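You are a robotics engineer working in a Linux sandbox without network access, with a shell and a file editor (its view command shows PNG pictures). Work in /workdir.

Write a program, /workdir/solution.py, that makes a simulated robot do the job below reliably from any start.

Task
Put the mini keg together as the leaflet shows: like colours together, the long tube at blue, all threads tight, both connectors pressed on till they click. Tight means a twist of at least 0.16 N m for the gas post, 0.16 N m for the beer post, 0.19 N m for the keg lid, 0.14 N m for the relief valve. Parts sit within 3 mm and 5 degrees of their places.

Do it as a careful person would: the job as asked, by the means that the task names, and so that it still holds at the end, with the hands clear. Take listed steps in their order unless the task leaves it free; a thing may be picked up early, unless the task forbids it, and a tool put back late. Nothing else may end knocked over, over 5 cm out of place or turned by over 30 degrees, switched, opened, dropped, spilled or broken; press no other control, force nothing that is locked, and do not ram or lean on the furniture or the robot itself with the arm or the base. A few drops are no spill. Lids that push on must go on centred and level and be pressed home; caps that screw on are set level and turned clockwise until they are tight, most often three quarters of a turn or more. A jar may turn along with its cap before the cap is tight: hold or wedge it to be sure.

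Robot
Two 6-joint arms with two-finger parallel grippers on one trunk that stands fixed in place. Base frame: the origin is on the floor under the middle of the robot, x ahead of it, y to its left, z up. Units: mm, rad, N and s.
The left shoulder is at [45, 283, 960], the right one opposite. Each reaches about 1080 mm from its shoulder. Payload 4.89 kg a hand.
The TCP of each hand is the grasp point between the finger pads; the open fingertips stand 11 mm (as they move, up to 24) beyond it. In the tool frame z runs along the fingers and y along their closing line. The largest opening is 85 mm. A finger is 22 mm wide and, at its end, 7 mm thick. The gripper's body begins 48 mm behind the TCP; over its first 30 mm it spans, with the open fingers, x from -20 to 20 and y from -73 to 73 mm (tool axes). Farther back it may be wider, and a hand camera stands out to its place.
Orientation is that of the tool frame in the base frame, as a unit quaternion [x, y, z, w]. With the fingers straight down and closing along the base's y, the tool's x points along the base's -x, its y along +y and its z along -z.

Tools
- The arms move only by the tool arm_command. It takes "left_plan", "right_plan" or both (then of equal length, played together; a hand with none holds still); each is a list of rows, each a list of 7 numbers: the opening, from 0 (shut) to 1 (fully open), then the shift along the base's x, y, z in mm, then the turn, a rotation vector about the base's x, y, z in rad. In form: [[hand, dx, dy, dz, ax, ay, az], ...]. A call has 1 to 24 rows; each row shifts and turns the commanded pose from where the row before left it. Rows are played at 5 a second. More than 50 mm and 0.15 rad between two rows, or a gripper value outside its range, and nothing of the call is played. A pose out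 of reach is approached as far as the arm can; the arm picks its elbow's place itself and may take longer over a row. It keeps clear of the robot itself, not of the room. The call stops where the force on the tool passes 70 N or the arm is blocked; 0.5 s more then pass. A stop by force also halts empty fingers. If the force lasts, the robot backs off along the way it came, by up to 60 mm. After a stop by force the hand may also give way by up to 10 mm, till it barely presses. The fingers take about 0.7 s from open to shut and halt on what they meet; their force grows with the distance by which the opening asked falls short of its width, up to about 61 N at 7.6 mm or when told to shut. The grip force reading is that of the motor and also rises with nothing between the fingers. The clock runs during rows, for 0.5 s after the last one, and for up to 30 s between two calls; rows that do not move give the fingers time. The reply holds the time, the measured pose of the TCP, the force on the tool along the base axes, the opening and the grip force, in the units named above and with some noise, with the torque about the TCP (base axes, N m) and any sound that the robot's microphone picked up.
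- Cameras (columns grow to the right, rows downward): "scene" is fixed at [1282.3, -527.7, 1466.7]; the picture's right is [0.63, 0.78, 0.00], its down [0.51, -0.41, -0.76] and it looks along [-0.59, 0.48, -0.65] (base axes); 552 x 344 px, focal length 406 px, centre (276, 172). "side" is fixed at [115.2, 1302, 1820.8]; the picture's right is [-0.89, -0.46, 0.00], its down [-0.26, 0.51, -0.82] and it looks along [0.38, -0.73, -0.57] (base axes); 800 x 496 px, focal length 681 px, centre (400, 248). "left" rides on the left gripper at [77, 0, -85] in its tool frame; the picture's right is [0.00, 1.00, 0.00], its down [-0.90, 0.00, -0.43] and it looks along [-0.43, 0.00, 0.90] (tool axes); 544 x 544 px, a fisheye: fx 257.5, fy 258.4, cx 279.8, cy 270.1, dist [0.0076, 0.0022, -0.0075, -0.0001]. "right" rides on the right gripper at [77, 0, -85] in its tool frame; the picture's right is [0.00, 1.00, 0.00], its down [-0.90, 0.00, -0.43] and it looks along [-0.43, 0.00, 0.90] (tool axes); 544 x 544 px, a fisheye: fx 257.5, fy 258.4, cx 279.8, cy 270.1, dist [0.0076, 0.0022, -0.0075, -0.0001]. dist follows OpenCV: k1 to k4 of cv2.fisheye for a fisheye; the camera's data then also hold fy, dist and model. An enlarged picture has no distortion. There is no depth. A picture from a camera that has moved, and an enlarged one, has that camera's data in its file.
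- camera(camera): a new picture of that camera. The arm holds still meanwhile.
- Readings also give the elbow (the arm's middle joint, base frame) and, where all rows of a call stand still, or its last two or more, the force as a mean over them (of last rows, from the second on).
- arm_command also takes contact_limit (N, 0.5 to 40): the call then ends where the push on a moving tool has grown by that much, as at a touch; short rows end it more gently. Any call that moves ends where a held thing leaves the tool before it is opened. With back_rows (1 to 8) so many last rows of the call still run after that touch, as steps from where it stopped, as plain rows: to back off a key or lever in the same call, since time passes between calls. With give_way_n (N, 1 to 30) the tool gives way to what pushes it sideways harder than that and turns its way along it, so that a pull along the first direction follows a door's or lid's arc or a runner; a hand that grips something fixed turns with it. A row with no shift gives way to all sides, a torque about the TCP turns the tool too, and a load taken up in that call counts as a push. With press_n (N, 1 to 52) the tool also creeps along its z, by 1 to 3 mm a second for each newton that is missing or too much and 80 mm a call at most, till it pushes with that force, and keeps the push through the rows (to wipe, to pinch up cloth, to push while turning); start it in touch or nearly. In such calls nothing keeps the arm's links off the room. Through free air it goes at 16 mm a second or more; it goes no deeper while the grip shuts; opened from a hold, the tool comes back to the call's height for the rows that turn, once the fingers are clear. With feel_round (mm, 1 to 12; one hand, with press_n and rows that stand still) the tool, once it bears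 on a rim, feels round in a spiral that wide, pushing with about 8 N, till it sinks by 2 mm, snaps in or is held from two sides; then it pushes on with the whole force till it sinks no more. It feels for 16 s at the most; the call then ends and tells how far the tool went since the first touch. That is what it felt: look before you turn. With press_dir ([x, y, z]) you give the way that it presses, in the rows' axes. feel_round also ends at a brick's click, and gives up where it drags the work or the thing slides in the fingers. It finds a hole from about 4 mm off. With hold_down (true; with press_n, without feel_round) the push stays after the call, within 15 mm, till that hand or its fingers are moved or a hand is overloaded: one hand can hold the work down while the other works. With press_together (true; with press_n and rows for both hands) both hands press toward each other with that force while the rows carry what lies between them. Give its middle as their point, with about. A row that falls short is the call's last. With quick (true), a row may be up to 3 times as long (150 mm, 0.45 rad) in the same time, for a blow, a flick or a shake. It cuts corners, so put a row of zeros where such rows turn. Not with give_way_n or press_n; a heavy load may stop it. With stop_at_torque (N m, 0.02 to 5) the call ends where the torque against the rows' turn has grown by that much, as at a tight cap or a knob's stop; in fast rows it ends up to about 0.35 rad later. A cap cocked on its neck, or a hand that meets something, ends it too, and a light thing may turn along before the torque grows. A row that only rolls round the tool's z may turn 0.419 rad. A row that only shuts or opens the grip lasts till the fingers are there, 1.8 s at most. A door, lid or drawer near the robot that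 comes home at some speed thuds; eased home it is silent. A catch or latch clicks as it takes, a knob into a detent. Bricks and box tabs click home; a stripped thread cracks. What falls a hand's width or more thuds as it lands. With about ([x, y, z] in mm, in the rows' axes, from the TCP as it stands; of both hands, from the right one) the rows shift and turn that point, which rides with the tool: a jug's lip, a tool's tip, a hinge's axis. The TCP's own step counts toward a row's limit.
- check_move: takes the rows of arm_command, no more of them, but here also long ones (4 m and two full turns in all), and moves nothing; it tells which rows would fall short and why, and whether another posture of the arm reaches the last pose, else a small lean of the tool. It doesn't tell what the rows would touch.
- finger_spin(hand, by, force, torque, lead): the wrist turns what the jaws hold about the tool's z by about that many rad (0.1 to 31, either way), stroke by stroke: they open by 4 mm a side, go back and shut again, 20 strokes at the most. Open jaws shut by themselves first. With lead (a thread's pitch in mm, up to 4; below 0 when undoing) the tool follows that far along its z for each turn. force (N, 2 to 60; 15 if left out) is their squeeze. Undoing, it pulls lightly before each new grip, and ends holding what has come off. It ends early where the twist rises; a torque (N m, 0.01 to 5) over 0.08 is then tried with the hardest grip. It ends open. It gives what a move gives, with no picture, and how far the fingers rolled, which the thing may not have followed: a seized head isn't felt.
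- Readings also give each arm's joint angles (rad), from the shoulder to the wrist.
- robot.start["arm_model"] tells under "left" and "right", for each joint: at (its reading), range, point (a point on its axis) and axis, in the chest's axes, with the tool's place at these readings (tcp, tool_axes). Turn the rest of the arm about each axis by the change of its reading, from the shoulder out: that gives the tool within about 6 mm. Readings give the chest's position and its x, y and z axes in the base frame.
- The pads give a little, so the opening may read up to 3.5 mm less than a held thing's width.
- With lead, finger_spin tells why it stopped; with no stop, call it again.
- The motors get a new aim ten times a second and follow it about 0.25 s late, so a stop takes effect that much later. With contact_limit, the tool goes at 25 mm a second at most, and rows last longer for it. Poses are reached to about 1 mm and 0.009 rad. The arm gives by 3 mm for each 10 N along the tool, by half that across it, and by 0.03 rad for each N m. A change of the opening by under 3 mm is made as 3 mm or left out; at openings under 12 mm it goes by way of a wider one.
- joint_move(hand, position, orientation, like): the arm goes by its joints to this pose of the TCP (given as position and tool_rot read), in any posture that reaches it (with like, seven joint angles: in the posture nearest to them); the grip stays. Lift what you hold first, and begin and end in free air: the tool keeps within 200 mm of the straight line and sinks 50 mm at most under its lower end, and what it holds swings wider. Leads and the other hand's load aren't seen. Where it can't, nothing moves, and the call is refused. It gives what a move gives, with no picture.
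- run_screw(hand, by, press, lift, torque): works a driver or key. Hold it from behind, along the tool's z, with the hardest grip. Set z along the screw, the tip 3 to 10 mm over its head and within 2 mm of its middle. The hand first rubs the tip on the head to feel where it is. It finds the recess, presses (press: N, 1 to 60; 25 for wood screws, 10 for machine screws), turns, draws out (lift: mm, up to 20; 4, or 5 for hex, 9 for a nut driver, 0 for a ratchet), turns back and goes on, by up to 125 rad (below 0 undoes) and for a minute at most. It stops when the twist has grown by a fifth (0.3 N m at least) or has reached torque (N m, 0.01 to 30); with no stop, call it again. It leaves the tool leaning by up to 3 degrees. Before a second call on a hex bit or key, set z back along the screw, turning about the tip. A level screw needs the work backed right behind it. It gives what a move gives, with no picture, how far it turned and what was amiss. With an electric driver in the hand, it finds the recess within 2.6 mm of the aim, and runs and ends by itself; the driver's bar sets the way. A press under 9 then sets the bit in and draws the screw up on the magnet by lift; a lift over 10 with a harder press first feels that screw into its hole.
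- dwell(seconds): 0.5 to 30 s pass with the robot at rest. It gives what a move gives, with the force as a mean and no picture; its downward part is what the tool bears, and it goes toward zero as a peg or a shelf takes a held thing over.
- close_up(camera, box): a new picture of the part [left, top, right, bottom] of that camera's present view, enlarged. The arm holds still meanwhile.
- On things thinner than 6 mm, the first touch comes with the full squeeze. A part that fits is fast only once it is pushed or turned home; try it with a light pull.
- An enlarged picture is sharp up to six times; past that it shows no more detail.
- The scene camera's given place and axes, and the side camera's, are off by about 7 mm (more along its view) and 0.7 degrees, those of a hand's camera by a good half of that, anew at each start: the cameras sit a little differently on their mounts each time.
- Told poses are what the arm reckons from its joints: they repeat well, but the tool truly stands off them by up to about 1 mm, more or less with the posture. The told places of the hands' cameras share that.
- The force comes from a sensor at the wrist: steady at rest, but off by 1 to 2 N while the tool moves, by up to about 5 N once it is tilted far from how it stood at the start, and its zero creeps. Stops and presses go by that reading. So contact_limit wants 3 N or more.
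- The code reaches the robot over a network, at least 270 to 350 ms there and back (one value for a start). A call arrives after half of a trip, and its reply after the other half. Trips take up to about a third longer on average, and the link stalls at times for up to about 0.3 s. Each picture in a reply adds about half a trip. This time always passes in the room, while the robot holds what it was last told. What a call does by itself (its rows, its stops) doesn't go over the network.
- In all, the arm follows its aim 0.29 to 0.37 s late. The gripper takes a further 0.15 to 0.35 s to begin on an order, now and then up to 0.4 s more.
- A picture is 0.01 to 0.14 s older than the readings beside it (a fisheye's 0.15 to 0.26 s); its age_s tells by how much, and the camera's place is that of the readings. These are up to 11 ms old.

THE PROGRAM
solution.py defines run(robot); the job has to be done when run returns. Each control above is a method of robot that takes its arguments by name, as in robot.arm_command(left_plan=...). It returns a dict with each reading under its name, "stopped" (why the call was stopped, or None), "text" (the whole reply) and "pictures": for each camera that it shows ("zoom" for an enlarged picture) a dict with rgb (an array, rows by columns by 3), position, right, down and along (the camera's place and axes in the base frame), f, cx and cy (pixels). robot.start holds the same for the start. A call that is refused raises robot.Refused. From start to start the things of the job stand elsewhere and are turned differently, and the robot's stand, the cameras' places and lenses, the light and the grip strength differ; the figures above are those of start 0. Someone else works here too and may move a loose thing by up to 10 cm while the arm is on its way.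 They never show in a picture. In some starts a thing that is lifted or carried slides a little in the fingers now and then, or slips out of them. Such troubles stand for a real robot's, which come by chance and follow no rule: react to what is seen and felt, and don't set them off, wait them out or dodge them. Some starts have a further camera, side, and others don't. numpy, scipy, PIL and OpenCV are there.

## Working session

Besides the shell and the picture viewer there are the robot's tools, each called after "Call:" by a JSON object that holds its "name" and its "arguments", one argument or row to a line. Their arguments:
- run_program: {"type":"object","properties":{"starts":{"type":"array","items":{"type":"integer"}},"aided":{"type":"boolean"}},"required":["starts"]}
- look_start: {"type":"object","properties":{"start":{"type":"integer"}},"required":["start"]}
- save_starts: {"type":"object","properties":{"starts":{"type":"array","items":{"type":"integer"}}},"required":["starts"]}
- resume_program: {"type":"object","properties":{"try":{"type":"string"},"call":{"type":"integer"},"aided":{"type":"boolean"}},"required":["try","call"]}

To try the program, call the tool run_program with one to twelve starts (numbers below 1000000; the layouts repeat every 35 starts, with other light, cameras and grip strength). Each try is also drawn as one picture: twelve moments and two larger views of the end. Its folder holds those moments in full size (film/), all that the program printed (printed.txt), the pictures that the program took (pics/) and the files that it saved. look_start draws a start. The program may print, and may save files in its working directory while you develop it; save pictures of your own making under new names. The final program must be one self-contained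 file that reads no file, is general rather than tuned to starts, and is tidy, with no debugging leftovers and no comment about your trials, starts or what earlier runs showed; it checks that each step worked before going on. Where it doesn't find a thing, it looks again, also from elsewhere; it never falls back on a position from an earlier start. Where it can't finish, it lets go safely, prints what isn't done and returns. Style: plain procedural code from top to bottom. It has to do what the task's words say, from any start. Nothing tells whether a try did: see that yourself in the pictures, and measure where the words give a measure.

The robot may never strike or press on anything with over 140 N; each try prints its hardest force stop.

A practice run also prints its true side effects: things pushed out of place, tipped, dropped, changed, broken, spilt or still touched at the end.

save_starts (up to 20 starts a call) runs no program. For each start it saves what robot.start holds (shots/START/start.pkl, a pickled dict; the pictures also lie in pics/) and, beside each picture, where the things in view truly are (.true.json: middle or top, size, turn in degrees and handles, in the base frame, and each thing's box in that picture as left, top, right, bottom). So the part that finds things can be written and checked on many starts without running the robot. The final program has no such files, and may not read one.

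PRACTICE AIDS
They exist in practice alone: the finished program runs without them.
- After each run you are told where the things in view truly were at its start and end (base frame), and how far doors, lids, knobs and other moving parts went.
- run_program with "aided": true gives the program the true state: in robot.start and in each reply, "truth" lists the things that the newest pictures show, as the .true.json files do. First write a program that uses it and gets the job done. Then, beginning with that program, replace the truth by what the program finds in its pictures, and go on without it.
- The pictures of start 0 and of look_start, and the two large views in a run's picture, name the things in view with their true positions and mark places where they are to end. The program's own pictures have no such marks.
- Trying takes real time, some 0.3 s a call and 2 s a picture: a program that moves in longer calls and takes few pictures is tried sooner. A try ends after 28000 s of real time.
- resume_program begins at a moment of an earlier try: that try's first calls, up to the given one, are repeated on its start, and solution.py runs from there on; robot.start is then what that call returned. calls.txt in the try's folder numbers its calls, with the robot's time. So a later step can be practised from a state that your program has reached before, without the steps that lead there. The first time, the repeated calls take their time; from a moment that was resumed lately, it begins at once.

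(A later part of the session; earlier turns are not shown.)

```bash
cd /workdir && cat src/4_find.py
```

```text
# ---------------------------------------------------------------- finding the boards and the leaflet

LEAFLET_SIZE = np.array([195.0, 420.0, 265.0])
PLAN_STEP = 6


def floor_plan(xs, ys, height):
    return grid(xs, ys, [height]).reshape(len(xs), len(ys), 3)


def table_map(views):
    """A plan of the table's top, and how far any picture shows each spot as wood, and as pale."""
    plan = floor_plan(np.arange(0, 1400, PLAN_STEP), np.arange(-1200, 1200, PLAN_STEP), TABLE + BOARD_SIZE[2])
    wood, pale = np.zeros((2,) + plan.shape[:2], np.float32)
    for view in views:
        colours = sample(cv2.GaussianBlur(view["rgb"], (0, 0), 0.8), project(view, plan))
        warm, yellow = np.moveaxis(hues(colours) - np.float32(view["cast"]), -1, 0)
        wood = np.maximum(wood, ramp(warm, 0.1, 0.17) * ramp(yellow, 0.18, 0.28) * (colours[..., 0] > 70))
        pale = np.maximum(pale, ramp(warm, 0.09, 0.04) * ramp(yellow - warm, 0.02, 0.1) * (colours[..., 1] > 110))
    return plan, wood, pale


def find_oblongs(plan, within, around, size):
    """Poses of oblongs that have one look within them and another round them, best first."""
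    cells = floor_plan(*[np.arange(-48, 49) * PLAN_STEP] * 2, 0)
    turns = circle(72)[:36]
    scores = []
    for turn in turns:
        depth = depth_in(about(2, turn), size, cells)
        inner, outer = depth > 0, (depth < -5) & (depth > -40)
        scores.append(cv2.filter2D(np.float32(within), -1, inner / inner.sum())
                      * cv2.filter2D(np.float32(around), -1, outer / outer.sum()))
    scores = np.array(scores)
    while scores.max() > 0.35:
        turn, row, column = np.unravel_index(scores.argmax(), scores.shape)
        yield frame(plan[row, column], turns[turn] * UP)
        scores[:, length(plan - plan[row, column]) < 300] = 0


def guess_boards(views):
    """Rough poses of the two boards, or of fewer."""
    plan, wood, pale = table_map(views)
    boards = list(itertools.islice(find_oblongs(plan, pale * (1 - wood), wood, BOARD_SIZE), 5))
    return [board for board in boards if length(board[:3, 3] - boards[0][:3, 3]) < 900][:2]


def work_frame():
    """The pose midway between the boards, with x pointing away from the robot."""
    first, second = (board[:3, 3] for board in cell["boards"])
    ahead = np.cross(first - second, UP)
    ahead *= np.sign(dot(ahead, first))
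    return frame((first + second) / 2, np.arctan2(ahead[1], ahead[0]) * UP)


def facing_away(pose):
    return pose @ about(2, np.pi * (dot(pose[:3, 0], work_frame()[:3, 0]) < 0))


def board_edges(view, eye, count=40):
    corners = np.array([(1, 1, 0), (-1, 1, 0), (-1, -1, 0), (1, -1, 0)]) * BOARD_SIZE / 2
    return straight_edges(np.stack([corners, np.roll(corners, -1, axis=0)], axis=1), eye, count, (MINT, PLAIN))


def colour_cast(views, board):
    """How a camera shifts the hues, by the look of a board."""
    spots = carry(board, grid(np.arange(-100, 101, 5), np.arange(-50, 51, 5), [0]))
    colours = np.concatenate([sample(view["rgb"], project(view, spots)[None])[0] for view in views])
    colours = colours[(colours.min(axis=1) > 60) & (colours.max(axis=1) < 250)]
    return np.median(hues(colours), axis=0) - (-0.08, 0.16) if len(colours) > 20 else np.zeros(2)


def boss(radius, height, pose=np.eye(4)):
    return lathe([(0, radius, MINT), (height, radius, MINT), (height, 0, MINT)], pose)


def boss_poses(board):
    """Where a board's holders stand: the tube's on the side away from the keg, then the poppet's."""
    outward = np.sign(dot(board[:3, 1], board[:3, 3] - work_frame()[:3, 3]))
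    return board @ frame([(90, 40 * outward, 0), (90, -40 * outward, 0)])


def boss_clouds(board):
    for_tube, for_poppet = boss_poses(board)
    return skin([boss(11.5, 18, for_tube), boss(8.5, 8, for_poppet)], 2)[0]


def surroundings_cloud():
    """Points on a bank at either end of the work area, beyond which other furniture may stand."""
    profile = np.array([(570, z) for z in range(0, 120, 12)] + [(y, 120 + max(y - 750, 0)) for y in range(570, 950, 12)])
    return carry(work_frame(), np.array([(x, side * y, z) for x in range(-500, 500, 15) for side in (-1, 1) for y, z in profile]))


def leaflet_cloud(views):
    """Points on the leaflet, which leans back behind the keg; on a broad wall there if it is not made out."""
    plan, wood, pale = table_map(views)
    local = carry(inverse(work_frame()), plan)
    behind = (local[..., 0] > 120) & (length(local) < 650) & (ground(plan, 10) == TABLE)
    before = 2 * np.maximum(wood, ground(plan, 10) > TABLE) * ramp(local[..., 0], 500, 200)
    stand = next(find_oblongs(plan, (1 - wood) * behind, before, LEAFLET_SIZE), None)
    half = 400 if stand is None else LEAFLET_SIZE[1] / 2 + 10
    stand = work_frame() @ frame((300, 0, 0)) if stand is None else facing_away(stand)
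    panel = grid([-LEAFLET_SIZE[0] / 2], np.arange(-half, half + 1, 8), np.arange(-8, LEAFLET_SIZE[2], 8))
    return carry(stand, panel + np.outer(panel[:, 2], (0.5, 0, 0)))


# ---------------------------------------------------------------- finding the parts

def stances(name):
    """The ways in which a thing may rest: rows of its lean, its roll and the paint that gives it away."""
    paint = RED if name.startswith("gas") else BLUE
    return {"keg": [(0, 0, RED), (0, 0, BLUE)],
            "tube": [(0, 0, DARK), (87, 0, METAL), (180, 0, METAL)],
            "poppet": [(tilt, 0, METAL) for tilt in (0, 60, 90, 180)],
            "post": [(tilt, 0, paint) for tilt in (0, 90, 110)],
            "lid": [(tilt, 0, METAL) for tilt in (0, 90, 160) if tilt == 0 or "lost at" in cell["things"][name]],
            "valve": [(tilt, 0, GREEN) for tilt in (0, 90, 180)],
            "connector": [(0, 0, paint), (180, 0, paint)] + [(tilt, roll, paint) for tilt in (85, 105) for roll in (-20, 200)],
            }[cell["things"][name]["kind"]]


def bare_plate(view):
    """Where a picture shows the keg's plate and nothing that belongs on it."""
    keg = cell["things"]["keg"]
    cloud, plate = keg["cloud"], np.zeros_like(view["free"])
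    level = (abs(cloud[:, 2] - PLATE) < 0.1) & (length(cloud[:, :2]) < PLATE_RADIUS - 2)
    blot(plate, view, carry(keg["pose"], cloud[level]), 4, 1)
    rings = length(cloud[:, None] - [GAS_PORT, BEER_PORT]).min(axis=1) < 16
    blot(plate, view, carry(keg["pose"], cloud[rings | (cloud[:, 2] > PLATE + 0.1)]), 2, 0)
    return plate * view["free"]


def search_maps(view, name):
    """Paint maps in which all that is not table, board or plate counts as metal, and known things are blanked."""
    maps = view["maps"] / np.float32(255)
    light = cv2.GaussianBlur(view["rgb"][..., 1].astype(np.float32), (0, 0), 0.8) + 12
    board = np.zeros_like(view["free"])
    plate = np.zeros_like(board) if name == "keg" else bare_plate(view)
    for pose in cell["boards"]:
        blot(board, view, carry(pose, grid(np.linspace(-128, 128, 65), np.linspace(-78, 78, 40), (0, -7))), 3, 1)
    window = int(70 * view["focal"][0] / (view["pose"][2, 3] - TABLE))
    on_board, on_plate = (ramp(light / (ndimage.grey_closing(light * area, window) + 1), 0.9, darkest)
                          for area, darkest in ((board, 0.7), (plate, 0.5)))
    maps[METAL] = np.select([plate > 0, board > 0], [on_plate, np.maximum((1 - maps[MINT]) * (light < 255), 0.7 * on_board)],
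                            maps.sum(axis=0).clip(0, 1))
    rims = np.concatenate([carry(pose, board_edges(view, UP, 200)[0]) for pose in cell["boards"]])
    blot(maps[METAL], view, np.concatenate([rims, rims - BOARD_SIZE[2] * UP]), 1.3, 0.25)
    unknown = view["free"].copy()
    for cloud in known_clouds([name])[1:]:
        blot(unknown, view, cloud, 2 if len(cloud) < 1500 else 6, 0)
    return maps * (unknown | plate)


def guesses(view, maps, name, near, radius):
    """Poses in which a thing's paints fall on the right colours of one picture, with scores."""
    thing = cell["things"][name]
    points, normals, paints = thing["marks"]
    eye, scale = view["pose"][:3, 3], pixels_per_mm(view, near)
    size = length(points.std(axis=0))
    keen = np.stack([cv2.GaussianBlur(layer, (0, 0), 0.06 * size * scale)
                     - cv2.blur(layer, (int(4 * size * scale),) * 2) for layer in maps[:METAL + 1]])
    found = []
    for tilt, roll, key in stances(name):
        stance = about(1, tilt * DEG) @ about(2, roll * DEG)
        telling = points[(paints == key) & (normals @ stance[2, :3] > -0.1) & ~hidden(thing["shape"], points, 1e4 * stance[2, :3])]
        anchor, extent = telling.mean(axis=0), length((telling @ stance[:2, :3].T).std(axis=0))
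        turns = circle(1 if tilt % 180 == 0 and len(thing["shape"]) == 1 else 36)
        poses = about(2, turns) @ stance @ frame(-anchor)
        height = -carry(poses[0], thing["cloud"])[:, 2].min()
        blobs = ndimage.uniform_filter(ndimage.uniform_filter(keen[key], extent * scale), extent * scale)
        rows, columns = np.nonzero((blobs == ndimage.maximum_filter(blobs, 1.5 * extent * scale)) & (blobs > 0.05))
        for peak in np.argsort(-blobs[rows, columns])[:10]:
            ray = view["pose"][:3, :3] @ np.append(((columns[peak], rows[peak]) - view["centre"]) / view["focal"], 1)
            high, low = eye + np.outer(TABLE + np.array([PLATE, 5]) + height - eye[2], ray / ray[2])
            level = TABLE + PLATE if name != "keg" and support(high) == TABLE + PLATE else ground(low)
            spot = eye + ray * (level + height - eye[2]) / ray[2]
            if length((spot - near)[:2]) > radius or abs(point(inverse(work_frame()), spot)[1]) > 560:
                continue
            shifts = grid(*[np.linspace(-0.3, 0.3, 5) * extent] * 2, [0])
            trials = frame(spot + shifts)[:, None] @ poses
            facing = np.maximum(normals @ np.swapaxes(poses[:, :3, :3], 1, 2) @ unit(-ray), 0)
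            pixels = np.clip(project(view, carry(trials, points)) + 0.5, 0, np.array(keen.shape[:0:-1]) - 1).astype(int)
            scores = (keen[paints, pixels[..., 1], pixels[..., 0]] * facing).sum(axis=-1) / facing.sum(axis=-1)
            for _ in range(min(len(turns), 2)):
                shift, turn = np.unravel_index(scores.argmax(), scores.shape)
                found.append((scores[shift, turn], trials[shift, turn]))
                scores[:, abs(wrap(turns - turns[turn])) < 1.2] = -1
    return found


def paint_match(views, maps, thing, pose):
    """How well a thing's paints agree with pictures, from 0 to 1."""
    points, normals, paints = thing["marks"]
    values, weights = [], []
    for view, layers in zip(views, maps):
        eye = point(inverse(pose), view["pose"][:3, 3])
        pixels = project(view, carry(pose, points))[None]
        values.append(np.choose(paints, [sample(layer, pixels)[0] for layer in layers]))
        shows = ~hidden(thing["shape"], points, eye) * sample(view["free"], pixels)[0]
        weights.append(np.maximum(dot(normals, unit(eye - points)), 0) * shows)
    return np.sum(np.multiply(values, weights)) / (np.sum(weights) + 2)


def best_roll(views, maps, shape, pose):
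    """A connector's pose, turned about its axis till its barb lies on metal beside its body."""
    rolls = pose @ about(2, circle(24))
    barb = carry(rolls, skin(shape[1:], 3)[0])
    scores = np.zeros(len(rolls))
    for view, layers in zip(views, maps):
        metal = layers[METAL].copy()
        blot(metal, view, carry(pose, skin(shape[:1], 2)[0]), 2, 0.4)
        scores += sample(metal, project(view, barb)).mean(axis=1)
        scores += [2 * find_edges(view, shape_edges(shape[1:], 1.5), roll, 2, 0)[3].sum() / 100 for roll in rolls]
    return rolls[scores.argmax()]


def shape_edges(shape, spacing):
    return lambda view, eye: outline(shape, eye, spacing)


def settle(views, name, pose, reaches):
    """Fits a resting thing to pictures, from a pose near its true one."""
    thing = cell["things"][name]
    middle = thing["cloud"].mean(axis=0)
    stands = abs(pose[2, 2]) > 0.999 and name != "lid"
    spread = (6, 6, 1, 0.003, 0.003, 0.2) if stands else (5, 5, 5, 0.2, 0.2, 0.4)
    spacing = max(1.0, 0.06 * length(thing["cloud"].std(axis=0)[:2]))
    return fit(views, shape_edges(thing["shape"], spacing), pose, middle, np.array(spread), reaches)


def ground_gap(name, pose):
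    cloud = carry(pose, cell["things"][name]["cloud"])
    return np.min(cloud[:, 2] - (ground if name == "keg" else support)(cloud, -2.5))


def weigh(views, maps, name, pose):
    """Fits a guess to the pictures; gives its score and its pose."""
    thing = cell["things"][name]
    pose, match = settle(views, name, pose, (8, 4, 2) if name in ("keg", "lid") else (4, 2))
    if any(length(heart(name, pose) - place) < 6 for place in thing["not at"]):
        match = 0
    return match * paint_match(views, maps, thing, pose) * ramp(abs(ground_gap(name, pose)), 12, 3), pose


def variations(views, maps, name, pose):
    """Other poses to try for a thing that seems to lie at one."""
    thing = cell["things"][name]
    if name.endswith("connector"):
        return [best_roll(views, maps, thing["shape"], pose)]
    if name == "lid":
        return frame(pose[:3, 3] + revolve(circle(6), 9, 0))
    if thing["kind"] not in ("poppet", "tube") or abs(pose[2, 2]) > 0.9:
        return []
    middle = thing["cloud"].mean(axis=0)
    centre = point(pose, middle)
    level = frame((*centre[:2], support(centre) + 5), np.arctan2(pose[1, 2], pose[0, 2]) * UP)
    changes = grid((-5, 0, 5), (-0.2, 0.2, np.pi - 0.2, np.pi + 0.2))
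    return level @ frame(np.outer(changes[:, 0], (1, 0, 0))) @ about(2, changes[:, 1]) @ about(1, np.pi / 2) @ frame(-middle)


def apart(name, found):
    """Of scored poses, the best one at each place, best first."""
    middle = cell["things"][name]["cloud"].mean(axis=0)
    kept = []
    for score, pose in sorted(found, key=lambda candidate: -candidate[0]):
        if all(length(point(pose, middle) - point(other, middle)) > 20 for _, other in kept):
            kept.append((score, pose))
    return kept


def search(views, name, near, radius):
    """The poses near a point at which pictures may show a thing, with scores, best first."""
    maps = [search_maps(view, name) for view in views]
    poses = [] if cell["things"][name]["pose"] is None else [cell["things"][name]["pose"]]
    for view, layers in zip(views, maps):
        poses += [pose for _, pose in sorted(guesses(view, layers, name, near, radius), key=lambda guess: -guess[0])[:8]]
    found = apart(name, [weigh(views, maps, name, pose) for pose in poses])
    for _, pose in found[:3]:
        found += [weigh(views, maps, name, other) for other in variations(views, maps, name, pose)]
    return apart(name, found)


def heart(name, pose):
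    """The point of a thing to aim a camera at."""
    top = cell["things"][name]["shape"][0]["z"].max()
    return point(pose, (top if name == "keg" else max(top / 2, top - 30)) * UP)


def at_rest(name, pose):
    """A part's measured pose, set right on what it rests on."""
    axis, middle = pose[:3, 2], heart(name, pose)
    if name.endswith("poppet") and abs(axis[2]) < 0.15:
        pose = frame(middle, np.cross(axis, unit(axis * (1, 1, 0)))) @ frame(-middle) @ pose
    return shifted(pose, -np.clip(ground_gap(name, pose), -3, 3) * UP)


def inspect(name, pose):
    """Looks closely, from two sides, where a thing should be; keeps its pose if it is there."""
    thing = cell["things"][name]
    radius = {"keg": 85, "long tube": 60}.get(name, 50)
    for _ in range(2):
        target, views = heart(name, pose), []
        for _ in range(2):
            views += look_with_any_hand(target, 200, radius, views)
        thing["pose"] = pose
        found = search(views, name, target, 1.3 * radius) if len(views) == 2 else []
        thing["pose"] = None
        if not found or found[0][0] < 0.07:
            return False
        pose, match = settle(views, name, found[0][1], (1.5, 0.7))
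        print("  inspect", name, [round(f[0], 2) for f in found[:3]], round(match, 2), heart(name, pose), round(ground_gap(name, pose), 1))  # DEBUG
        if length(heart(name, pose) - target) < 0.6 * radius:
            if found[0][0] + match > 0.38 * thing["clarity"]:
                thing["pose"] = thing["last seen"] = pose if name == "keg" else at_rest(name, pose)
            break
    return thing["pose"] is not None


def look_with_any_hand(target, distance, radius, others=(), slant=20 * DEG):
    """A list of one view of a point, or of none."""
    near = nearest_hand(target)
    for hand in [cell["holder"]] if cell["held"] else [near, OTHER[near]]:
        view = look(hand, target, distance, radius, others, slant)
        if view:
            return [view]
    return []


def survey(centre, spacing):
    """Wide views of the table round a point."""
    views = []
    for corner in np.array([(-0.8, -1, 0), (-0.8, 1, 0), (1, 1, 0), (1, -1, 0)]):
        views += look_with_any_hand(centre + spacing * work_frame()[:3, :3] @ corner, 340, 165, slant=12 * DEG)
    return views


def find_in(views, name, near, radius):
    """Checks the likeliest places at which wide views show a thing."""
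    found = search(views, name, near, radius) if views else []
    cell["things"][name]["pose"] = None
    return any(inspect(name, pose) for score, pose in found[:4] if score > 0.03)


def find_again(name, pose):
    """Finds a thing where it was last, else near there, else anywhere on the table."""
    return inspect(name, pose) or find_near(name, heart(name, pose))


def find_near(name, near):
    views = look_with_any_hand(near, 340, 165, slant=12 * DEG)
    return find_in(views + look_with_any_hand(near, 340, 165, views), name, near, 200) or find_anywhere(name, near)


def find_anywhere(name, near):
    centres = sorted(carry(work_frame(), grid([0], (-340, 0, 340), [0])), key=lambda centre: length(centre - near))
    return any(find_in(survey(centre, 115), name, centre, 330) for centre in centres)


def find_boards():
    """Finds the two boards in the first pictures, else in further ones; gives those pictures."""
    views = [make_view(picture, camera_pose(picture)) for picture in cell["robot"].start["pictures"].values()]
    cell["boards"] = guess_boards(views)
    for hand, swing in itertools.product(HANDS, (0, 0.7)):
        if len(cell["boards"]) == 2:
            break
        lookout = frame(shoulder(hand), swing * SIDE[hand] * UP) @ frame((480, 0, 220)) @ DOWNWARD @ about(1, -0.3)
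        if travel(hand, lookout, rest=2):
            for camera in (hand, "scene"):
                picture = cell["robot"].camera(camera=camera)["pictures"][camera]
                views.append(make_view(picture, camera_pose(picture)))
            cell["boards"] = guess_boards(views)
    return views


def find_everything():
    """Finds boards, leaflet, keg and parts; tells whether the work can begin."""
    first_views = find_boards()
    if len(cell["boards"]) < 2:
        return False
    cell["fixtures"] = [surroundings_cloud(), leaflet_cloud([]), carry(work_frame(), grid(*[np.arange(-200, 201, 20)] * 2, [150]))]
    surveys = []
    for number, board in enumerate(cell["boards"]):
        views = survey(board[:3, 3], 95)
        for hand in {view["hand"] for view in views}:
            cell["cast"][hand] = colour_cast([view for view in views if view["hand"] == hand], board)
        for view in views:
            view.update(cast=cell["cast"][view["hand"]], maps=paint_maps(view["rgb"], cell["cast"][view["hand"]]))
        spread = np.array([20, 20, 1e-3, 1e-5, 1e-5, 0.1])
        cell["boards"][number] = facing_away(fit(views, board_edges, board, np.zeros(3), spread, (30, 20, 10, 5, 2.5, 1.5))[0])
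        surveys.append(views)
    cell["fixtures"][1:] = [boss_clouds(board) for board in cell["boards"]] + [leaflet_cloud(first_views + sum(surveys, []))]

    middle = point(work_frame(), PLATE * UP)
    if not (find_in(look_with_any_hand(middle, 340, 170), "keg", middle, 300) or find_anywhere("keg", middle)):
        return False
    blue = [sum(search_maps(view, None)[BLUE].mean() for view in views) for views in surveys]
    gas_side, beer_side = np.argsort(blue)
    holder = boss_poses(cell["boards"][beer_side])[0]
    cell["fixtures"].append(carry(holder, skin([boss(11.5, 35)], 2)[0]))
    cell["things"]["long tube"]["last seen"] = holder
    inspect("long tube", holder)
    for side, names in ((beer_side, ("beer connector", "beer post", "valve", "beer poppet")),
                        (gas_side, ("gas connector", "gas post", "lid", "short tube", "gas poppet"))):
        for name in names:
            find_in(surveys[side], name, cell["boards"][side][:3, 3], 290)
    for name in reversed(PARTS):
        if cell["things"][name]["pose"] is None:
            find_anywhere(name, middle)
    return True
```

```bash
cd /workdir && cat src/3_robot.py src/5_plan.py
```

```text
# ---------------------------------------------------------------- the arms

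HANDS = ("left", "right")
OTHER = {"left": "right", "right": "left"}
SIDE = {"left": 1, "right": -1}
UPPER_ARM, FOREARM, WRIST_OFFSET, WRIST_LINK, HAND_LENGTH = 425.0, 392.0, 134.0, 100.0, 242.0
WIDEST = 85.0
DOWNWARD = about(1, np.pi)
CAMERA_MOUNT = frame((77, 0, -85), (0, -np.arcsin(0.43), 0)) @ about(2, np.pi / 2)

cell = {}  # all that is known of the robot and the things on the table


class GivingUp(Exception):
    """The job cannot be finished; the message tells why."""


def shoulder(hand):
    return np.add(cell["reading"]["chest position"], (60, 420 * SIDE[hand], 0))


def posture(hand, poses):
    """For tool poses: the angles pan, pitch, sway and roll, the arm's stretch, and the wrist's joints."""
    along = poses[..., :3, 2]
    centre = poses[..., :3, 3] - HAND_LENGTH * along
    way = centre - shoulder(hand)
    pan = np.arctan2(way[..., 1], way[..., 0]) + SIDE[hand] * np.arcsin(np.minimum(WRIST_OFFSET / length(way[..., :2]), 1))
    out, left = revolve(pan, 1, 0), revolve(pan + np.pi / 2, 1, 0)
    link = unit(np.cross(along, left))
    angles = np.stack([pan, -np.arctan2(link[..., 2], dot(link, out)), np.arcsin(np.clip(dot(along, left), -1, 1)),
                       np.arctan2(dot(link, poses[..., :3, 1]), -dot(link, poses[..., :3, 0]))], axis=-1)
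    bend = centre - WRIST_LINK * link
    forearm_end = bend + SIDE[hand] * WRIST_OFFSET * left
    return angles, length(forearm_end - shoulder(hand)), np.stack([centre, bend, forearm_end], axis=-2)


def strain(hand, poses):
    """How near poses are to the arm's limits: 0 when easy, 1 or more when out of reach."""
    angles, stretch, _ = posture(hand, poses)
    pan, pitch, sway, roll = np.moveaxis(angles, -1, 0)
    return np.max([0 * pan, (stretch - 760) / 50, (380 - stretch) / 100, (pitch - 0.7) / 0.4, (-pitch - 1.2) / 0.4,
                   (abs(sway) - 0.8) / 0.35, (abs(roll) - 2.5) / 0.35, (abs(pan) - 1.7) / 0.3], axis=0)


def fingertip(opening):
    """How far the fingertips stand beyond the TCP."""
    return np.sqrt(55.1 ** 2 - (opening / 2 - 6.6) ** 2) - 30.3


def hand_balls(opening):
    """Balls that fill the hand, in the tool frame: rows of x, y, z and radius."""
    half, tip = opening / 2, fingertip(opening)
    finger = np.concatenate([grid((-7.7, -2.6, 2.6, 7.7), [half + 3.3], tip - np.linspace(3.3, 34, 6), [3.3]),
                             grid((-10.9, 10.9), (half, half + 6.6), [tip], [0]),
                             grid((-3, 3), [half + 7], tip - np.array([17, 23]), [5]),
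                             grid((-2, 2), [half + 8], tip - np.array([30, 37]), [7]),
                             grid((-12, 0, 12), [half + 7], tip - np.array([50, 62]), [9]),
                             grid((-3, 3), [half + 17], [tip - 55], [9]),
                             grid((-3, 3), [half / 2 + 26], [tip - 82], [19]),
                             [(0, 18, -70, 24)]]
                            + [np.linspace((x, half + 27, tip - 57, 11), (x, half / 8 + 57, tip - 98, 11), 5)
                               for x in (-12, 0, 12)])
    body = [(0, 0, -85, 43), (0, 0, -115, 48), (0, 0, -160, 50), (0, 0, -200, 50), (80, 0, -92, 30), (50, 0, -115, 32)]
    return np.concatenate([finger, finger * [1, -1, 1, 1], body])


# ---------------------------------------------------------------- keeping clear

TABLE = 740.0
BOARD_SIZE = np.array([260.0, 160.0, 9.0])


def depth_in(oblong, size, points):
    """How far inside an oblong's rim points are, seen from above; below zero outside it."""
    local = (points - oblong[:3, 3]) @ oblong[:3, :2]
    return np.min(size[:2] / 2 - abs(local), axis=-1)


def ground(points, radius=0.0):
    """The height of the table or board under points."""
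    raised = np.zeros(np.shape(points)[:-1], bool)
    for board in cell["boards"]:
        raised = raised | (depth_in(board, BOARD_SIZE, points) > -radius)
    return TABLE + BOARD_SIZE[2] * raised


def support(points, radius=0.0):
    """The height of what a part would rest on: the ground or the keg's plate."""
    over_keg = length((points - cell["things"]["keg"]["pose"][:3, 3])[..., :2]) < PLATE_RADIUS
    return np.where(over_keg, TABLE + PLATE, ground(points, radius))


def known_clouds(without):
    """Points on all that stands on the table, but for some things. A missing part counts where it was last seen."""
    clouds = list(cell["fixtures"])
    for name, thing in cell["things"].items():
        pose = thing["last seen"] if thing["pose"] is None else thing["pose"]
        if pose is not None and name not in (*without, *cell["fitted"], cell["held"]):
            clouds.append(carry(pose, thing["cloud"]))
    return clouds


def obstacles(hand, without=()):
    """A search tree of points on everything that a hand has to keep off."""
    idle = tool_pose(OTHER[hand])
    column = revolve(circle(16)[:, None], 120, np.arange(-30, 330, 40)).reshape(-1, 3)
    clouds = [column + idle[:3, 3], column + posture(OTHER[hand], idle)[2][1] - 60 * UP]
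    return cKDTree(np.concatenate(clouds + known_clouds(without)), balanced_tree=False)


def clearance(hand, poses, opening, tree, floor=True):
    """For each tool pose, the gap left by hand, wrist and load; at most 40 mm."""
    balls = hand_balls(opening)
    if cell["held"]:
        thing = cell["things"][cell["held"]]
        load = carry(thing["grip"], thing["cloud"][::6])
        balls = np.concatenate([balls, np.column_stack([load, np.zeros(len(load))])])
    return ball_clearance(hand, poses, balls, tree, floor)


def ball_clearance(hand, poses, balls, tree, floor):
    centres = np.concatenate([carry(poses, balls[:, :3]), posture(hand, poses)[2]], axis=-2)
    radii = np.concatenate([balls[:, 3], (72, 72, 72)])
    gaps = np.full(centres.shape[:-1], 40.0)
    for group in (radii < 10, radii >= 10):
        gaps[..., group] = tree.query(centres[..., group, :], distance_upper_bound=radii[group].max() + 40)[0] - radii[group]
    above = centres[..., 2] - radii - ground(centres, radii)
    return np.minimum(np.minimum(gaps, np.where(floor | (radii >= 10), above, 40)).min(axis=-1), 40)


# ---------------------------------------------------------------- moving

def tool_pose(hand):
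    reading = cell["reading"]
    return frame(reading[hand + "_position"], Rotation.from_quat(reading[hand + "_tool_rot"]).as_rotvec())


def heard(sound):
    return any(line.startswith("heard") and sound in line for line in cell["reading"]["text"].splitlines())


def jaw_gap(hand):
    return cell["reading"][hand + "_gripper_width"]


def between(hand, start, goal, shift=40.0, turn=0.14):
    """Poses from one to another, in a straight line, with the wrist's joints turning evenly."""
    angles = posture(hand, np.stack([start, goal]))[0]
    count = int(max(length(goal[:3, 3] - start[:3, 3]) / shift, length(turn_between(start, goal)) / turn)) + 1
    while True:
        steps = np.linspace(angles[0], angles[1], count + 1)
        poses = frame(np.linspace(start[:3, 3], goal[:3, 3], count + 1),
                      Rotation.from_euler("ZYX", steps[:, :3]).as_rotvec()) @ DOWNWARD @ about(2, steps[:, 3])
        if length(turn_between(poses[:-1], poses[1:])).max() <= turn:
            return poses
        count += 1


def play(hand, steps, **options):
    """Plays rows of shifts and turns; tells why they were stopped, or None."""
    rows = [[cell["opening"][hand] / WIDEST] + [float(value) for value in step] for step in steps]
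    for first in range(0, len(rows), 24):
        cell["reading"] = cell["robot"].arm_command(**{hand + "_plan": rows[first:first + 24]}, **options)
        if cell["reading"]["stopped"]:
            cell["aim"][hand] = tool_pose(hand)
            break
    return cell["reading"]["stopped"]


def move(hand, *goals, speed=40.0, rest=0, **options):
    """Moves through poses by `speed` mm a row, then stands for `rest` rows.

    The arm turns in steps of about a degree, so turns count from the last aim, not from the reading.
    """
    here, steps = tool_pose(hand), []
    if length(turn_between(here, cell["aim"][hand])) < 0.03:
        here[:3, :3] = cell["aim"][hand][:3, :3]
    for start, goal in zip((here,) + goals, goals):
        poses = between(hand, start, goal, speed)
        steps += [np.zeros(6)] * bool(steps)
        steps += list(np.column_stack([np.diff(poses[:, :3, 3], axis=0), turn_between(poses[:-1], poses[1:])]))
    cell["aim"][hand] = goals[-1]
    return play(hand, steps + [np.zeros(6)] * rest, **options)


def nudge(hand, shift, speed=15.0, rest=0, **options):
    """Shifts the tool without turning it."""
    count = int(length(shift) / speed) + 1
    return play(hand, [np.append(shift / count, np.zeros(3))] * count + [np.zeros(6)] * rest, **options)


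def steer(hand, spot, target):
    """Shifts the tool till a spot that rides with it is as near a target as the arm's steps allow; gives the miss."""
    for tolerance in (0.4, 0.55, 0.7, 0.8, np.inf):
        miss = target - point(tool_pose(hand), spot)
        if length(miss[:2]) < tolerance and abs(miss[2]) < tolerance + 0.15:
            break
        if nudge(hand, miss, speed=5, rest=1, contact_limit=10):
            break
    return length(miss)


def set_jaws(hand, opening):
    cell["opening"][hand] = float(np.clip(opening, 0, WIDEST))
    play(hand, np.zeros((3, 6)))


def route(hand, goal):
    """Corner poses of a free way to a goal, or None. A narrow way is taken only where there is no roomy one."""
    start, tree = tool_pose(hand), obstacles(hand)
    opening = max(jaw_gap(hand), cell["opening"][hand])
    margins = clearance(hand, np.stack([start, goal]), opening, tree) - 2
    if margins[1] < -1.7:
        return None
    heights = np.arange(min(start[2, 3], goal[2, 3]) + 40, TABLE + 480, 50)
    for room, (height, pull) in itertools.product((22, 9), [(0, 0)] + list(itertools.product(heights, (0, 60, 150)))):
        corners = [goal]
        if height:
            corners = [shifted(end, max(height - end[2, 3], 0) * UP + pull * unit((shoulder(hand) - end[:3, 3]) * (1, 1, 0)))
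                       for end in (start, goal) if pull or height > end[2, 3]] + corners
        poses = np.concatenate([between(hand, a, b, 15, 0.12) for a, b in zip([start] + corners, corners)])
        if strain(hand, poses).max() > max(1.05, strain(hand, start) + 0.01):
            continue
        gone = np.cumsum(np.append(0, length(np.diff(point(poses, (80, 0, 0)), axis=0))))
        needed = np.minimum(np.minimum(margins[0] + room * gone / 150, margins[1] + room * (gone[-1] - gone) / 150), room)
        if np.all(clearance(hand, poses, opening, tree) >= needed):
            return corners
    return None


def park(hand):
    home = frame(shoulder(hand) + (380, 20 * SIDE[hand], 150)) @ DOWNWARD
    if length(tool_pose(hand)[:3, 3] - home[:3, 3]) > 10:
        move(hand, *(route(hand, home) or [shifted(tool_pose(hand), 100 * UP), home]))


def travel(hand, goal, rest=0):
    """Takes the hand round all obstacles to a pose; tells whether it got there."""
    park(OTHER[hand])
    corners = route(hand, goal)
    if corners is None:
        return False
    stopped = move(hand, *corners, speed=32 if cell["held"] else 48, rest=rest)
    if stopped and "force" in stopped:
        print("  KNOCK", tool_pose(hand)[:3, 3])  # DEBUG
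        nudge(hand, 80 * UP, speed=5, contact_limit=20)
        cell["knocks"] += 1
        if cell["knocks"] > 2:
            raise GivingUp("the hands keep striking something unseen")
    reached = tool_pose(hand)
    return length(reached[:3, 3] - goal[:3, 3]) < 5 and length(turn_between(reached, goal)) < 0.03


# ---------------------------------------------------------------- looking

def snapshot(hand, target, radius):
    """An enlarged picture, by a hand's camera, of what lies within a radius of a point."""
    tool, lens = tool_pose(hand), cell["lens"][hand]
    lens["pose"] = tool @ cell["mount"][hand]
    size = np.array(lens["rgb"].shape[1::-1])
    half = np.clip(radius * pixels_per_mm(lens, target), size[0] / 12, size[0] / 3)
    middle = np.clip(project(lens, target), half, size - half)
    box = [int(value) for value in (*(middle - half), *(middle + half))]
    picture = cell["robot"].close_up(camera=hand, box=box)["pictures"]["zoom"]
    aim = inverse(tool @ CAMERA_MOUNT) @ camera_pose(picture)
    aim[:3, 3] = 0
    view = make_view(picture, lens["pose"] @ aim, cell["cast"][hand])
    view.update(hand=hand, tool=tool, opening=jaw_gap(hand))
    balls = hand_balls(view["opening"])
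    balls = balls[balls[:, 2] > -80]
    blot(view["free"], view, carry(tool, balls[:, :3]), balls[:, 3] + 0.5, 0)
    pad = grid((-11.2, 11.2), (-0.35, 7), (0, -38)) + (0, view["opening"] / 2, fingertip(view["opening"]))
    for corners in (pad, pad * (1, -1, 1)):
        cv2.fillConvexPoly(view["free"], cv2.convexHull(np.rint(project(view, carry(tool, corners))).astype(np.int32)), 0)
    view["beside fingers"] = view["free"].copy()
    if cell["held"]:
        thing = cell["things"][cell["held"]]
        blot(view["free"], view, carry(tool @ thing["grip"], thing["cloud"]), 1.5, 0)
    return view


def pad_edges(view, eye):
    """The straight edges of the finger pads, in the tool frame, in the form that outline gives."""
    half, tip = view["opening"] / 2, fingertip(view["opening"])
    ends = np.array([[(-10.9, 0, -5), (-10.9, 0, -36)], [(-6, 0, 0), (6, 0, 0)], [(10.9, 6.6, -5), (10.9, 6.6, -36)],
                     [(10.9, 1.4, -5), (10.9, 1.4, -36)], [(10.05, 1, -2.3), (10.05, 5.6, -2.3)],
                     [(10.9, 2.5, -37.3), (10.9, 6, -37.3)], [(-10.9, 0.5, -37.3), (-10.9, 3, -37.3)]]) + (0, half, tip)
    return straight_edges(np.concatenate([ends, ends * (1, -1, 1)]), eye, 10, (PLAIN, PLAIN))


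def find_pads(views):
    """The tool's pose as pictures of its fingers show it, and how well it fits."""
    middle, spread = np.array([0, 0, 5.0]), np.array([8, 8, 8, 0.008, 0.008, 0.008])
    round_about = grid((-6, 0, 6), (-6, 0, 6), (-7, 0, 7)) @ CAMERA_MOUNT[:3, :3].T
    along_fingers = np.outer(np.arange(-12, 13, 3), UP)
    best = views[0]["tool"], 0
    for shifts in (round_about, along_fingers):
        rough = [fit(views, pad_edges, guess, middle, spread, (4, 2, 1))[0] for guess in best[0] @ frame(shifts)]
        best = max((fit(views, pad_edges, pose, middle, 3 * spread, (1, 0.7, 0.7)) for pose in rough), key=lambda found: found[1])
    return best


def calibrate(hand):
    """Finds how the camera truly sits on its hand, from pictures of the fingers; if unsure, again elsewhere."""
    park(hand)
    for enough in (0.33, 0.3, 0.27, 0.2):
        views = []
        for opening in (17, WIDEST):
            set_jaws(hand, opening)
            play(hand, np.zeros((2, 6)))
            views.append(snapshot(hand, point(tool_pose(hand), (0, 0, 0)), 55))
        for view in views:
            view["pose"] = views[0]["tool"] @ inverse(view["tool"]) @ view["pose"]
            view["free"][:] = 1
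        seen, match = find_pads(views)
        print("  calibrated", hand, round(match, 2))  # DEBUG
        if match > enough:
            cell["mount"][hand] = inverse(seen) @ views[0]["tool"] @ cell["mount"][hand]
            return
        nudge(hand, np.array([45.0, 0, 15]))
    raise GivingUp(f"the {hand} hand's camera does not show its fingers")


def viewpoints(hand, target, distance, wish):
    """Tool poses from which the hand's camera sees a point, best first; wish prices the ways of looking."""
    turns = grid(circle(18), np.array([-15, 0, 15, 30, 45]) * DEG, np.array([-25, 0, 25]) * DEG)
    poses = about(2, turns[:, 0]) @ about(1, turns[:, 1]) @ about(0, turns[:, 2]) @ DOWNWARD
    sight = point(about(1, -(18 if distance < 250 else 5) * DEG), UP)
    poses = frame(target) @ poses @ frame(-cell["mount"][hand][:3, 3] - distance * sight)
    fingertips = carry(poses, grid([0], (-WIDEST / 2, WIDEST / 2), [fingertip(0)]))
    poses = poses[(strain(hand, poses) < 0.95) & (fingertips[..., 2].min(axis=1) > TABLE + 55)]
    ways = poses[:, :3, :3] @ sight
    swing = abs(posture(hand, poses)[0] - posture(hand, tool_pose(hand))[0])[:, 1:].sum(axis=1)
    order = np.argsort(wish(ways) + 0.08 * swing + 0.2 * strain(hand, poses))
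    tree = obstacles(hand)
    for pose, way in zip(poses[order], ways[order]):
        line_of_sight = target - np.outer(np.arange(50, distance, 10), way)
        if clearance(hand, pose, WIDEST, tree) > 20 and tree.query(line_of_sight)[0].min() > 18:
            yield pose


def look(hand, target, distance, radius, others=(), slant=20 * DEG):
    """Pictures a point from above, at a slant and from another side than the other views; None if it can't."""
    def wish(ways):
        price = abs(np.arccos(-ways[:, 2]) - slant)
        for view in others:
            price += 2 * np.maximum(2 * slant - length(ways - unit(target - view["pose"][:3, 3])), 0)
        return price

    for pose in itertools.islice(viewpoints(hand, target, distance, wish), 4):
        if travel(hand, pose, rest=2):
            return snapshot(hand, target, radius)
    return None


def nearest_hand(place):
    return min(HANDS, key=lambda hand: length(place - shoulder(hand)))


def describe(name, shape, pose=None):
    cloud = np.concatenate([skin([body], 5 if body["r"].max() > 50 else 2)[0] for body in shape])
    return {"kind": name.split()[-1], "shape": shape, "cloud": cloud, "marks": paint_marks(shape),
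            "clarity": FAINT.get(name, 1), "pose": pose, "last seen": pose, "askew": False,
            "failed": [], "not at": [], "put at": []}


def set_up(robot):
    things = {name: describe(name, part.shape) for name, part in PARTS.items()}
    things["keg"] = describe("keg", keg_shape())
    cell.update(robot=robot, reading=robot.start, boards=[], fixtures=[], things=things, fitted={}, held=None, knocks=0, keg_doubts=0,
                opening={hand: WIDEST for hand in HANDS}, mount={hand: CAMERA_MOUNT for hand in HANDS},
                cast={hand: np.zeros(2) for hand in HANDS},
                lens={hand: make_view(robot.start["pictures"][hand], None) for hand in HANDS})
    cell["aim"] = {hand: tool_pose(hand) for hand in HANDS}


# ---------------------------------------------------------------- planning grips

# Where the jaws may bear on a part: from and to which distance under its top, and its width there.
GRIP_ZONES = {"tube": [(7.5, 40, 7.7)], "poppet": [(6.5, 24, 9.4)], "post": [(24, 42, 27.4), (2.5, 18.5, 17)],
              "lid": [(13, 29, 57.8)], "valve": [(2, 13, 25.2), (14.5, 25.5, 16)],
              "connector": [(28.5, 41.5, 31), (2, 27, 25)]}
GRIP_TILTS = np.array([0, 15, 30, 45, 55, 62, 70, 80, 90, 105, 120, 135, 150, -15, -30, -45, -60, -75, -90, -105, -120, -135]) * DEG
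PAD_HALF, PAD_LENGTH = 10.9, 37.0


def grips(name, slack):
    """Ways to hold a part: its pose in the tool frame, the jaws' gap shut and open, the tool's tilt and a price."""
    thing = cell["things"][name]
    top = thing["shape"][0]["z"].max()
    body = skin(thing["shape"][:1], 1.5)[0]
    found = []
    for (upper, lower, width), tilt, reach in itertools.product(GRIP_ZONES[thing["kind"]], GRIP_TILTS, (2.9, 3.8, 5.5, 8, 10.9)):
        tip = fingertip(width)
        turn = about(1, np.pi - tilt)
        deeper = turn[:3, 0] * (-1 if tilt >= 0 else 1)
        heights = np.arange(top - lower - 12, top - upper + 12)
        poses = frame(tip * UP + deeper * (PAD_HALF * abs(np.cos(tilt)) - reach) - np.outer(heights, turn[:3, 2])) @ turn
        x, _, z = np.moveaxis(carry(poses, np.outer(np.arange(top - lower, top - upper, 0.5), UP)), -1, 0)
        firmness = np.clip(np.min([PAD_HALF - abs(x), tip - z, z - tip + PAD_LENGTH], axis=0), 0, 4).sum(axis=1) / 2
        x, _, z = np.moveaxis(carry(poses, body[abs(body[:, 1]) > width / 2 + 0.6]), -1, 0)
        firmness[np.any((abs(x) < PAD_HALF + 1.8) & (z < tip + 1.8), axis=1)] = 0
        good = np.flatnonzero(firmness >= max(6, min(0.7 * firmness.max(), 32)))
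        for index in np.unique(good[[0, len(good) // 2, -1]]) if len(good) else ():
            found.append({"pose": poses[index], "width": width, "opening": max(width, 9) + slack, "tilt": tilt,
                          "price": 25 / min(firmness[index], 45)})
    return found


def hand_gaps(hand, poses, grip, tree):
    """The gaps that a hand leaves, open or shut, to things and to the ground; none where it can't reach."""
    gaps = np.full((2, len(poses)), -1.0)
    balls = np.concatenate([hand_balls(grip["width"]), hand_balls(grip["opening"])[:-6]])
    centres = carry(poses, balls[:, :3])
    gaps[1] = np.min(centres[..., 2] - balls[:, 3] - support(centres, balls[:, 3] + 1), axis=1)
    usable = (gaps[1] > 0) & (strain(hand, poses) < 1)
    if usable.any():
        gaps[0, usable] = ball_clearance(hand, poses[usable], balls, tree, False)
    return gaps


def cheapest(hand, poses, grip, tree, rise):
    """Of tool poses, the one that is safest to open or shut the jaws at and rise from: its price and itself."""
    gap, _ = hand_gaps(hand, poses, grip, tree)
    effort = np.maximum(strain(hand, poses), strain(hand, shifted(poses, rise * UP)))
    prices = 4 / np.clip(gap, 0.1, 12) + effort ** 2 + 0.05 * abs(posture(hand, poses)[0][:, 1:]).sum(axis=1)
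    prices[(gap < 0.7) | (effort >= 1)] = np.inf
    return prices.min(), poses[prices.argmin()]


def levelled(pose):
    """A pose turned about its own axis till its y is level."""
    return pose @ about(2, np.arctan2(pose[2, 1], pose[2, 0]))


def picks(hand, name, pose, choices):
    """The grips with which a hand can take a part that lies at a pose: price, tool pose and grip, best first."""
    barbs = [carry(pose, skin([body], 2)[0]) for body in cell["things"][name]["shape"][1:]]
    tree = cKDTree(np.concatenate([obstacles(hand, [name]).data] + barbs), balanced_tree=False)
    rolls = levelled(pose) @ about(2, circle(24))
    found = []
    for grip in choices:
        price, tool = cheapest(hand, rolls @ inverse(grip["pose"]), grip, tree, 50)
        if price < np.inf:
            price += 2.5 * cell["things"][name]["failed"].count((hand, grip["tilt"]))
            found.append((price + grip["price"] + 0.3 * abs(tool[2, 1]) + 0.3 * (np.pi - lean(tool)), tool, grip))
    return sorted(found, key=lambda option: option[0])


def seat_pose(name, height):
    return cell["things"]["keg"]["pose"] @ frame(PARTS[name].port + height * UP)


def tip_hidden(thing, tilt):
    """Whether, held at a tilt, a slim part hides its own lower end from the hand's camera."""
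    return thing["kind"] in ("tube", "poppet") and abs(tilt - 33 * DEG) < 17 * DEG


def setting(hand, name, grip, tree):
    """The best way to set a part on its seat with a grip: the price, and the tool's pose when it may let go."""
    part = PARTS[name]
    poses = seat_pose(name, part.deep) @ about(2, circle(36)) @ inverse(grip["pose"])
    price, tool = cheapest(hand, poses, grip, tree, part.mouth - part.deep + 25)
    price += tip_hidden(cell["things"][name], grip["tilt"]) * (4 if name.endswith("tube") else 0.7)
    return price + 0.5 * abs(grip["tilt"]) + 2 * (grip["tilt"] < -5 * DEG), tool


def direct_plan(name, pose):
    """The best pick after which a part can go straight to its seat: price, hand, tool pose and grip."""
    choices = [grip for grip in cell["things"][name]["grips"] if -20 * DEG < grip["tilt"] < 85 * DEG]
    near, best = nearest_hand(pose[:3, 3]), (np.inf, None, None, None)
    for hand, surcharge in ((near, 0), (OTHER[near], 2.5)):
        tree = obstacles(hand, [name])
        for price, tool, grip in picks(hand, name, pose, choices):
            if price + surcharge < best[0]:
                price += surcharge + setting(hand, name, grip, tree)[0]
                best = min(best, (price, hand, tool, grip), key=lambda option: option[0])
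    return best


def free_spots(hand, name):
    """Roomy places on the boards within easy reach of a hand, best first."""
    spots = np.concatenate([carry(board, grid(np.arange(-90, 61, 15), np.arange(-40, 41, 20), [0])) for board in cell["boards"]])
    others = np.concatenate(known_clouds([name])[1:])
    room = cKDTree(others[:, :2]).query(spots[:, :2])[0]
    keg_room = length((spots - cell["things"]["keg"]["pose"][:3, 3])[:, :2])
    prices = 0.4 * np.maximum(abs(length(spots - shoulder(hand)) - 640) - 120, 0) - np.minimum(room, 90) - 0.2 * np.minimum(keg_room, 280)
    for earlier in cell["things"][name]["put at"]:
        prices += 30 * (length(spots - earlier) < 40)
    for _ in range(4):
        best = np.argmin(np.where(room > 30, prices, np.inf))
        yield spots[best]
        prices[length(spots - spots[best]) < 40] = np.inf


def lay_downs(hand, name, grip, spot, ease=0.0):
    """Ways to put a held part down on a spot, upright or else lying: price and tool pose, best first.

    With ease, the tool leans by so much less than it should, and the part topples the rest of the way.
    """
    thing = cell["things"][name]
    tree = obstacles(hand, [name])
    stands = thing["kind"] not in ("tube", "poppet") and abs(grip["tilt"]) < 72 * DEG
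    tool_lean = grip["tilt"] if stands else grip["tilt"] - np.copysign(np.pi / 2, grip["tilt"])
    tools = about(2, circle(24)) @ DOWNWARD @ about(1, tool_lean - np.clip(tool_lean, -ease, ease))
    clouds = carry(tools @ grip["pose"], thing["cloud"])
    tools = frame(spot - np.column_stack([clouds[..., :2].mean(axis=1), clouds[..., 2].min(axis=1) - 0.5])) @ tools
    if ease:
        tools = shifted(tools, max(1.5 - hand_gaps(hand, tools, grip, tree)[1].min(), 0) * UP)
    outward = unit((spot - shoulder(hand)) * (1, 1, 0))
    found = [(cheapest(hand, tool[None], grip, tree, 50)[0] + (not stands) * 2
              + dot((tool @ grip["pose"])[:3, 2], outward), tool) for tool in tools]
    return sorted((option for option in found if option[0] < np.inf), key=lambda option: option[0])


def staging(hand, name, grip):
    """Where to put a part down so that it can be taken afresh for its seat: the price of that, and the tool pose."""
    best = np.inf, None
    for spot in free_spots(hand, name):
        for _, tool in lay_downs(hand, name, grip, spot)[:6:2]:
            price = direct_plan(name, shifted(tool @ grip["pose"], -0.5 * UP))[0]
            best = min(best, (price, tool), key=lambda option: option[0])
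            if price < 7:
                return best
    return best


def plan_pick(name, slack):
    """How to take a part: hand, tool pose, grip, and whether it can then go straight to its seat; or None."""
    thing = cell["things"][name]
    thing["grips"] = grips(name, slack)
    near = nearest_hand(thing["pose"][:3, 3])
    direct_price, *direct = direct_plan(name, thing["pose"])
    for hand in (near, OTHER[near]) if direct_price > 9 else ():
        tried = set()
        for price, tool, grip in picks(hand, name, thing["pose"], thing["grips"]):
            if grip["tilt"] not in tried and price + 5 < direct_price and (len(tried) < 4 or direct_price == np.inf):
                tried.add(grip["tilt"])
                if staging(hand, name, dict(grip, pose=inverse(tool) @ thing["pose"]))[0] + 2 < direct_price:
                    return hand, tool, grip, False
    return (*direct, True) if direct_price < np.inf else None
```

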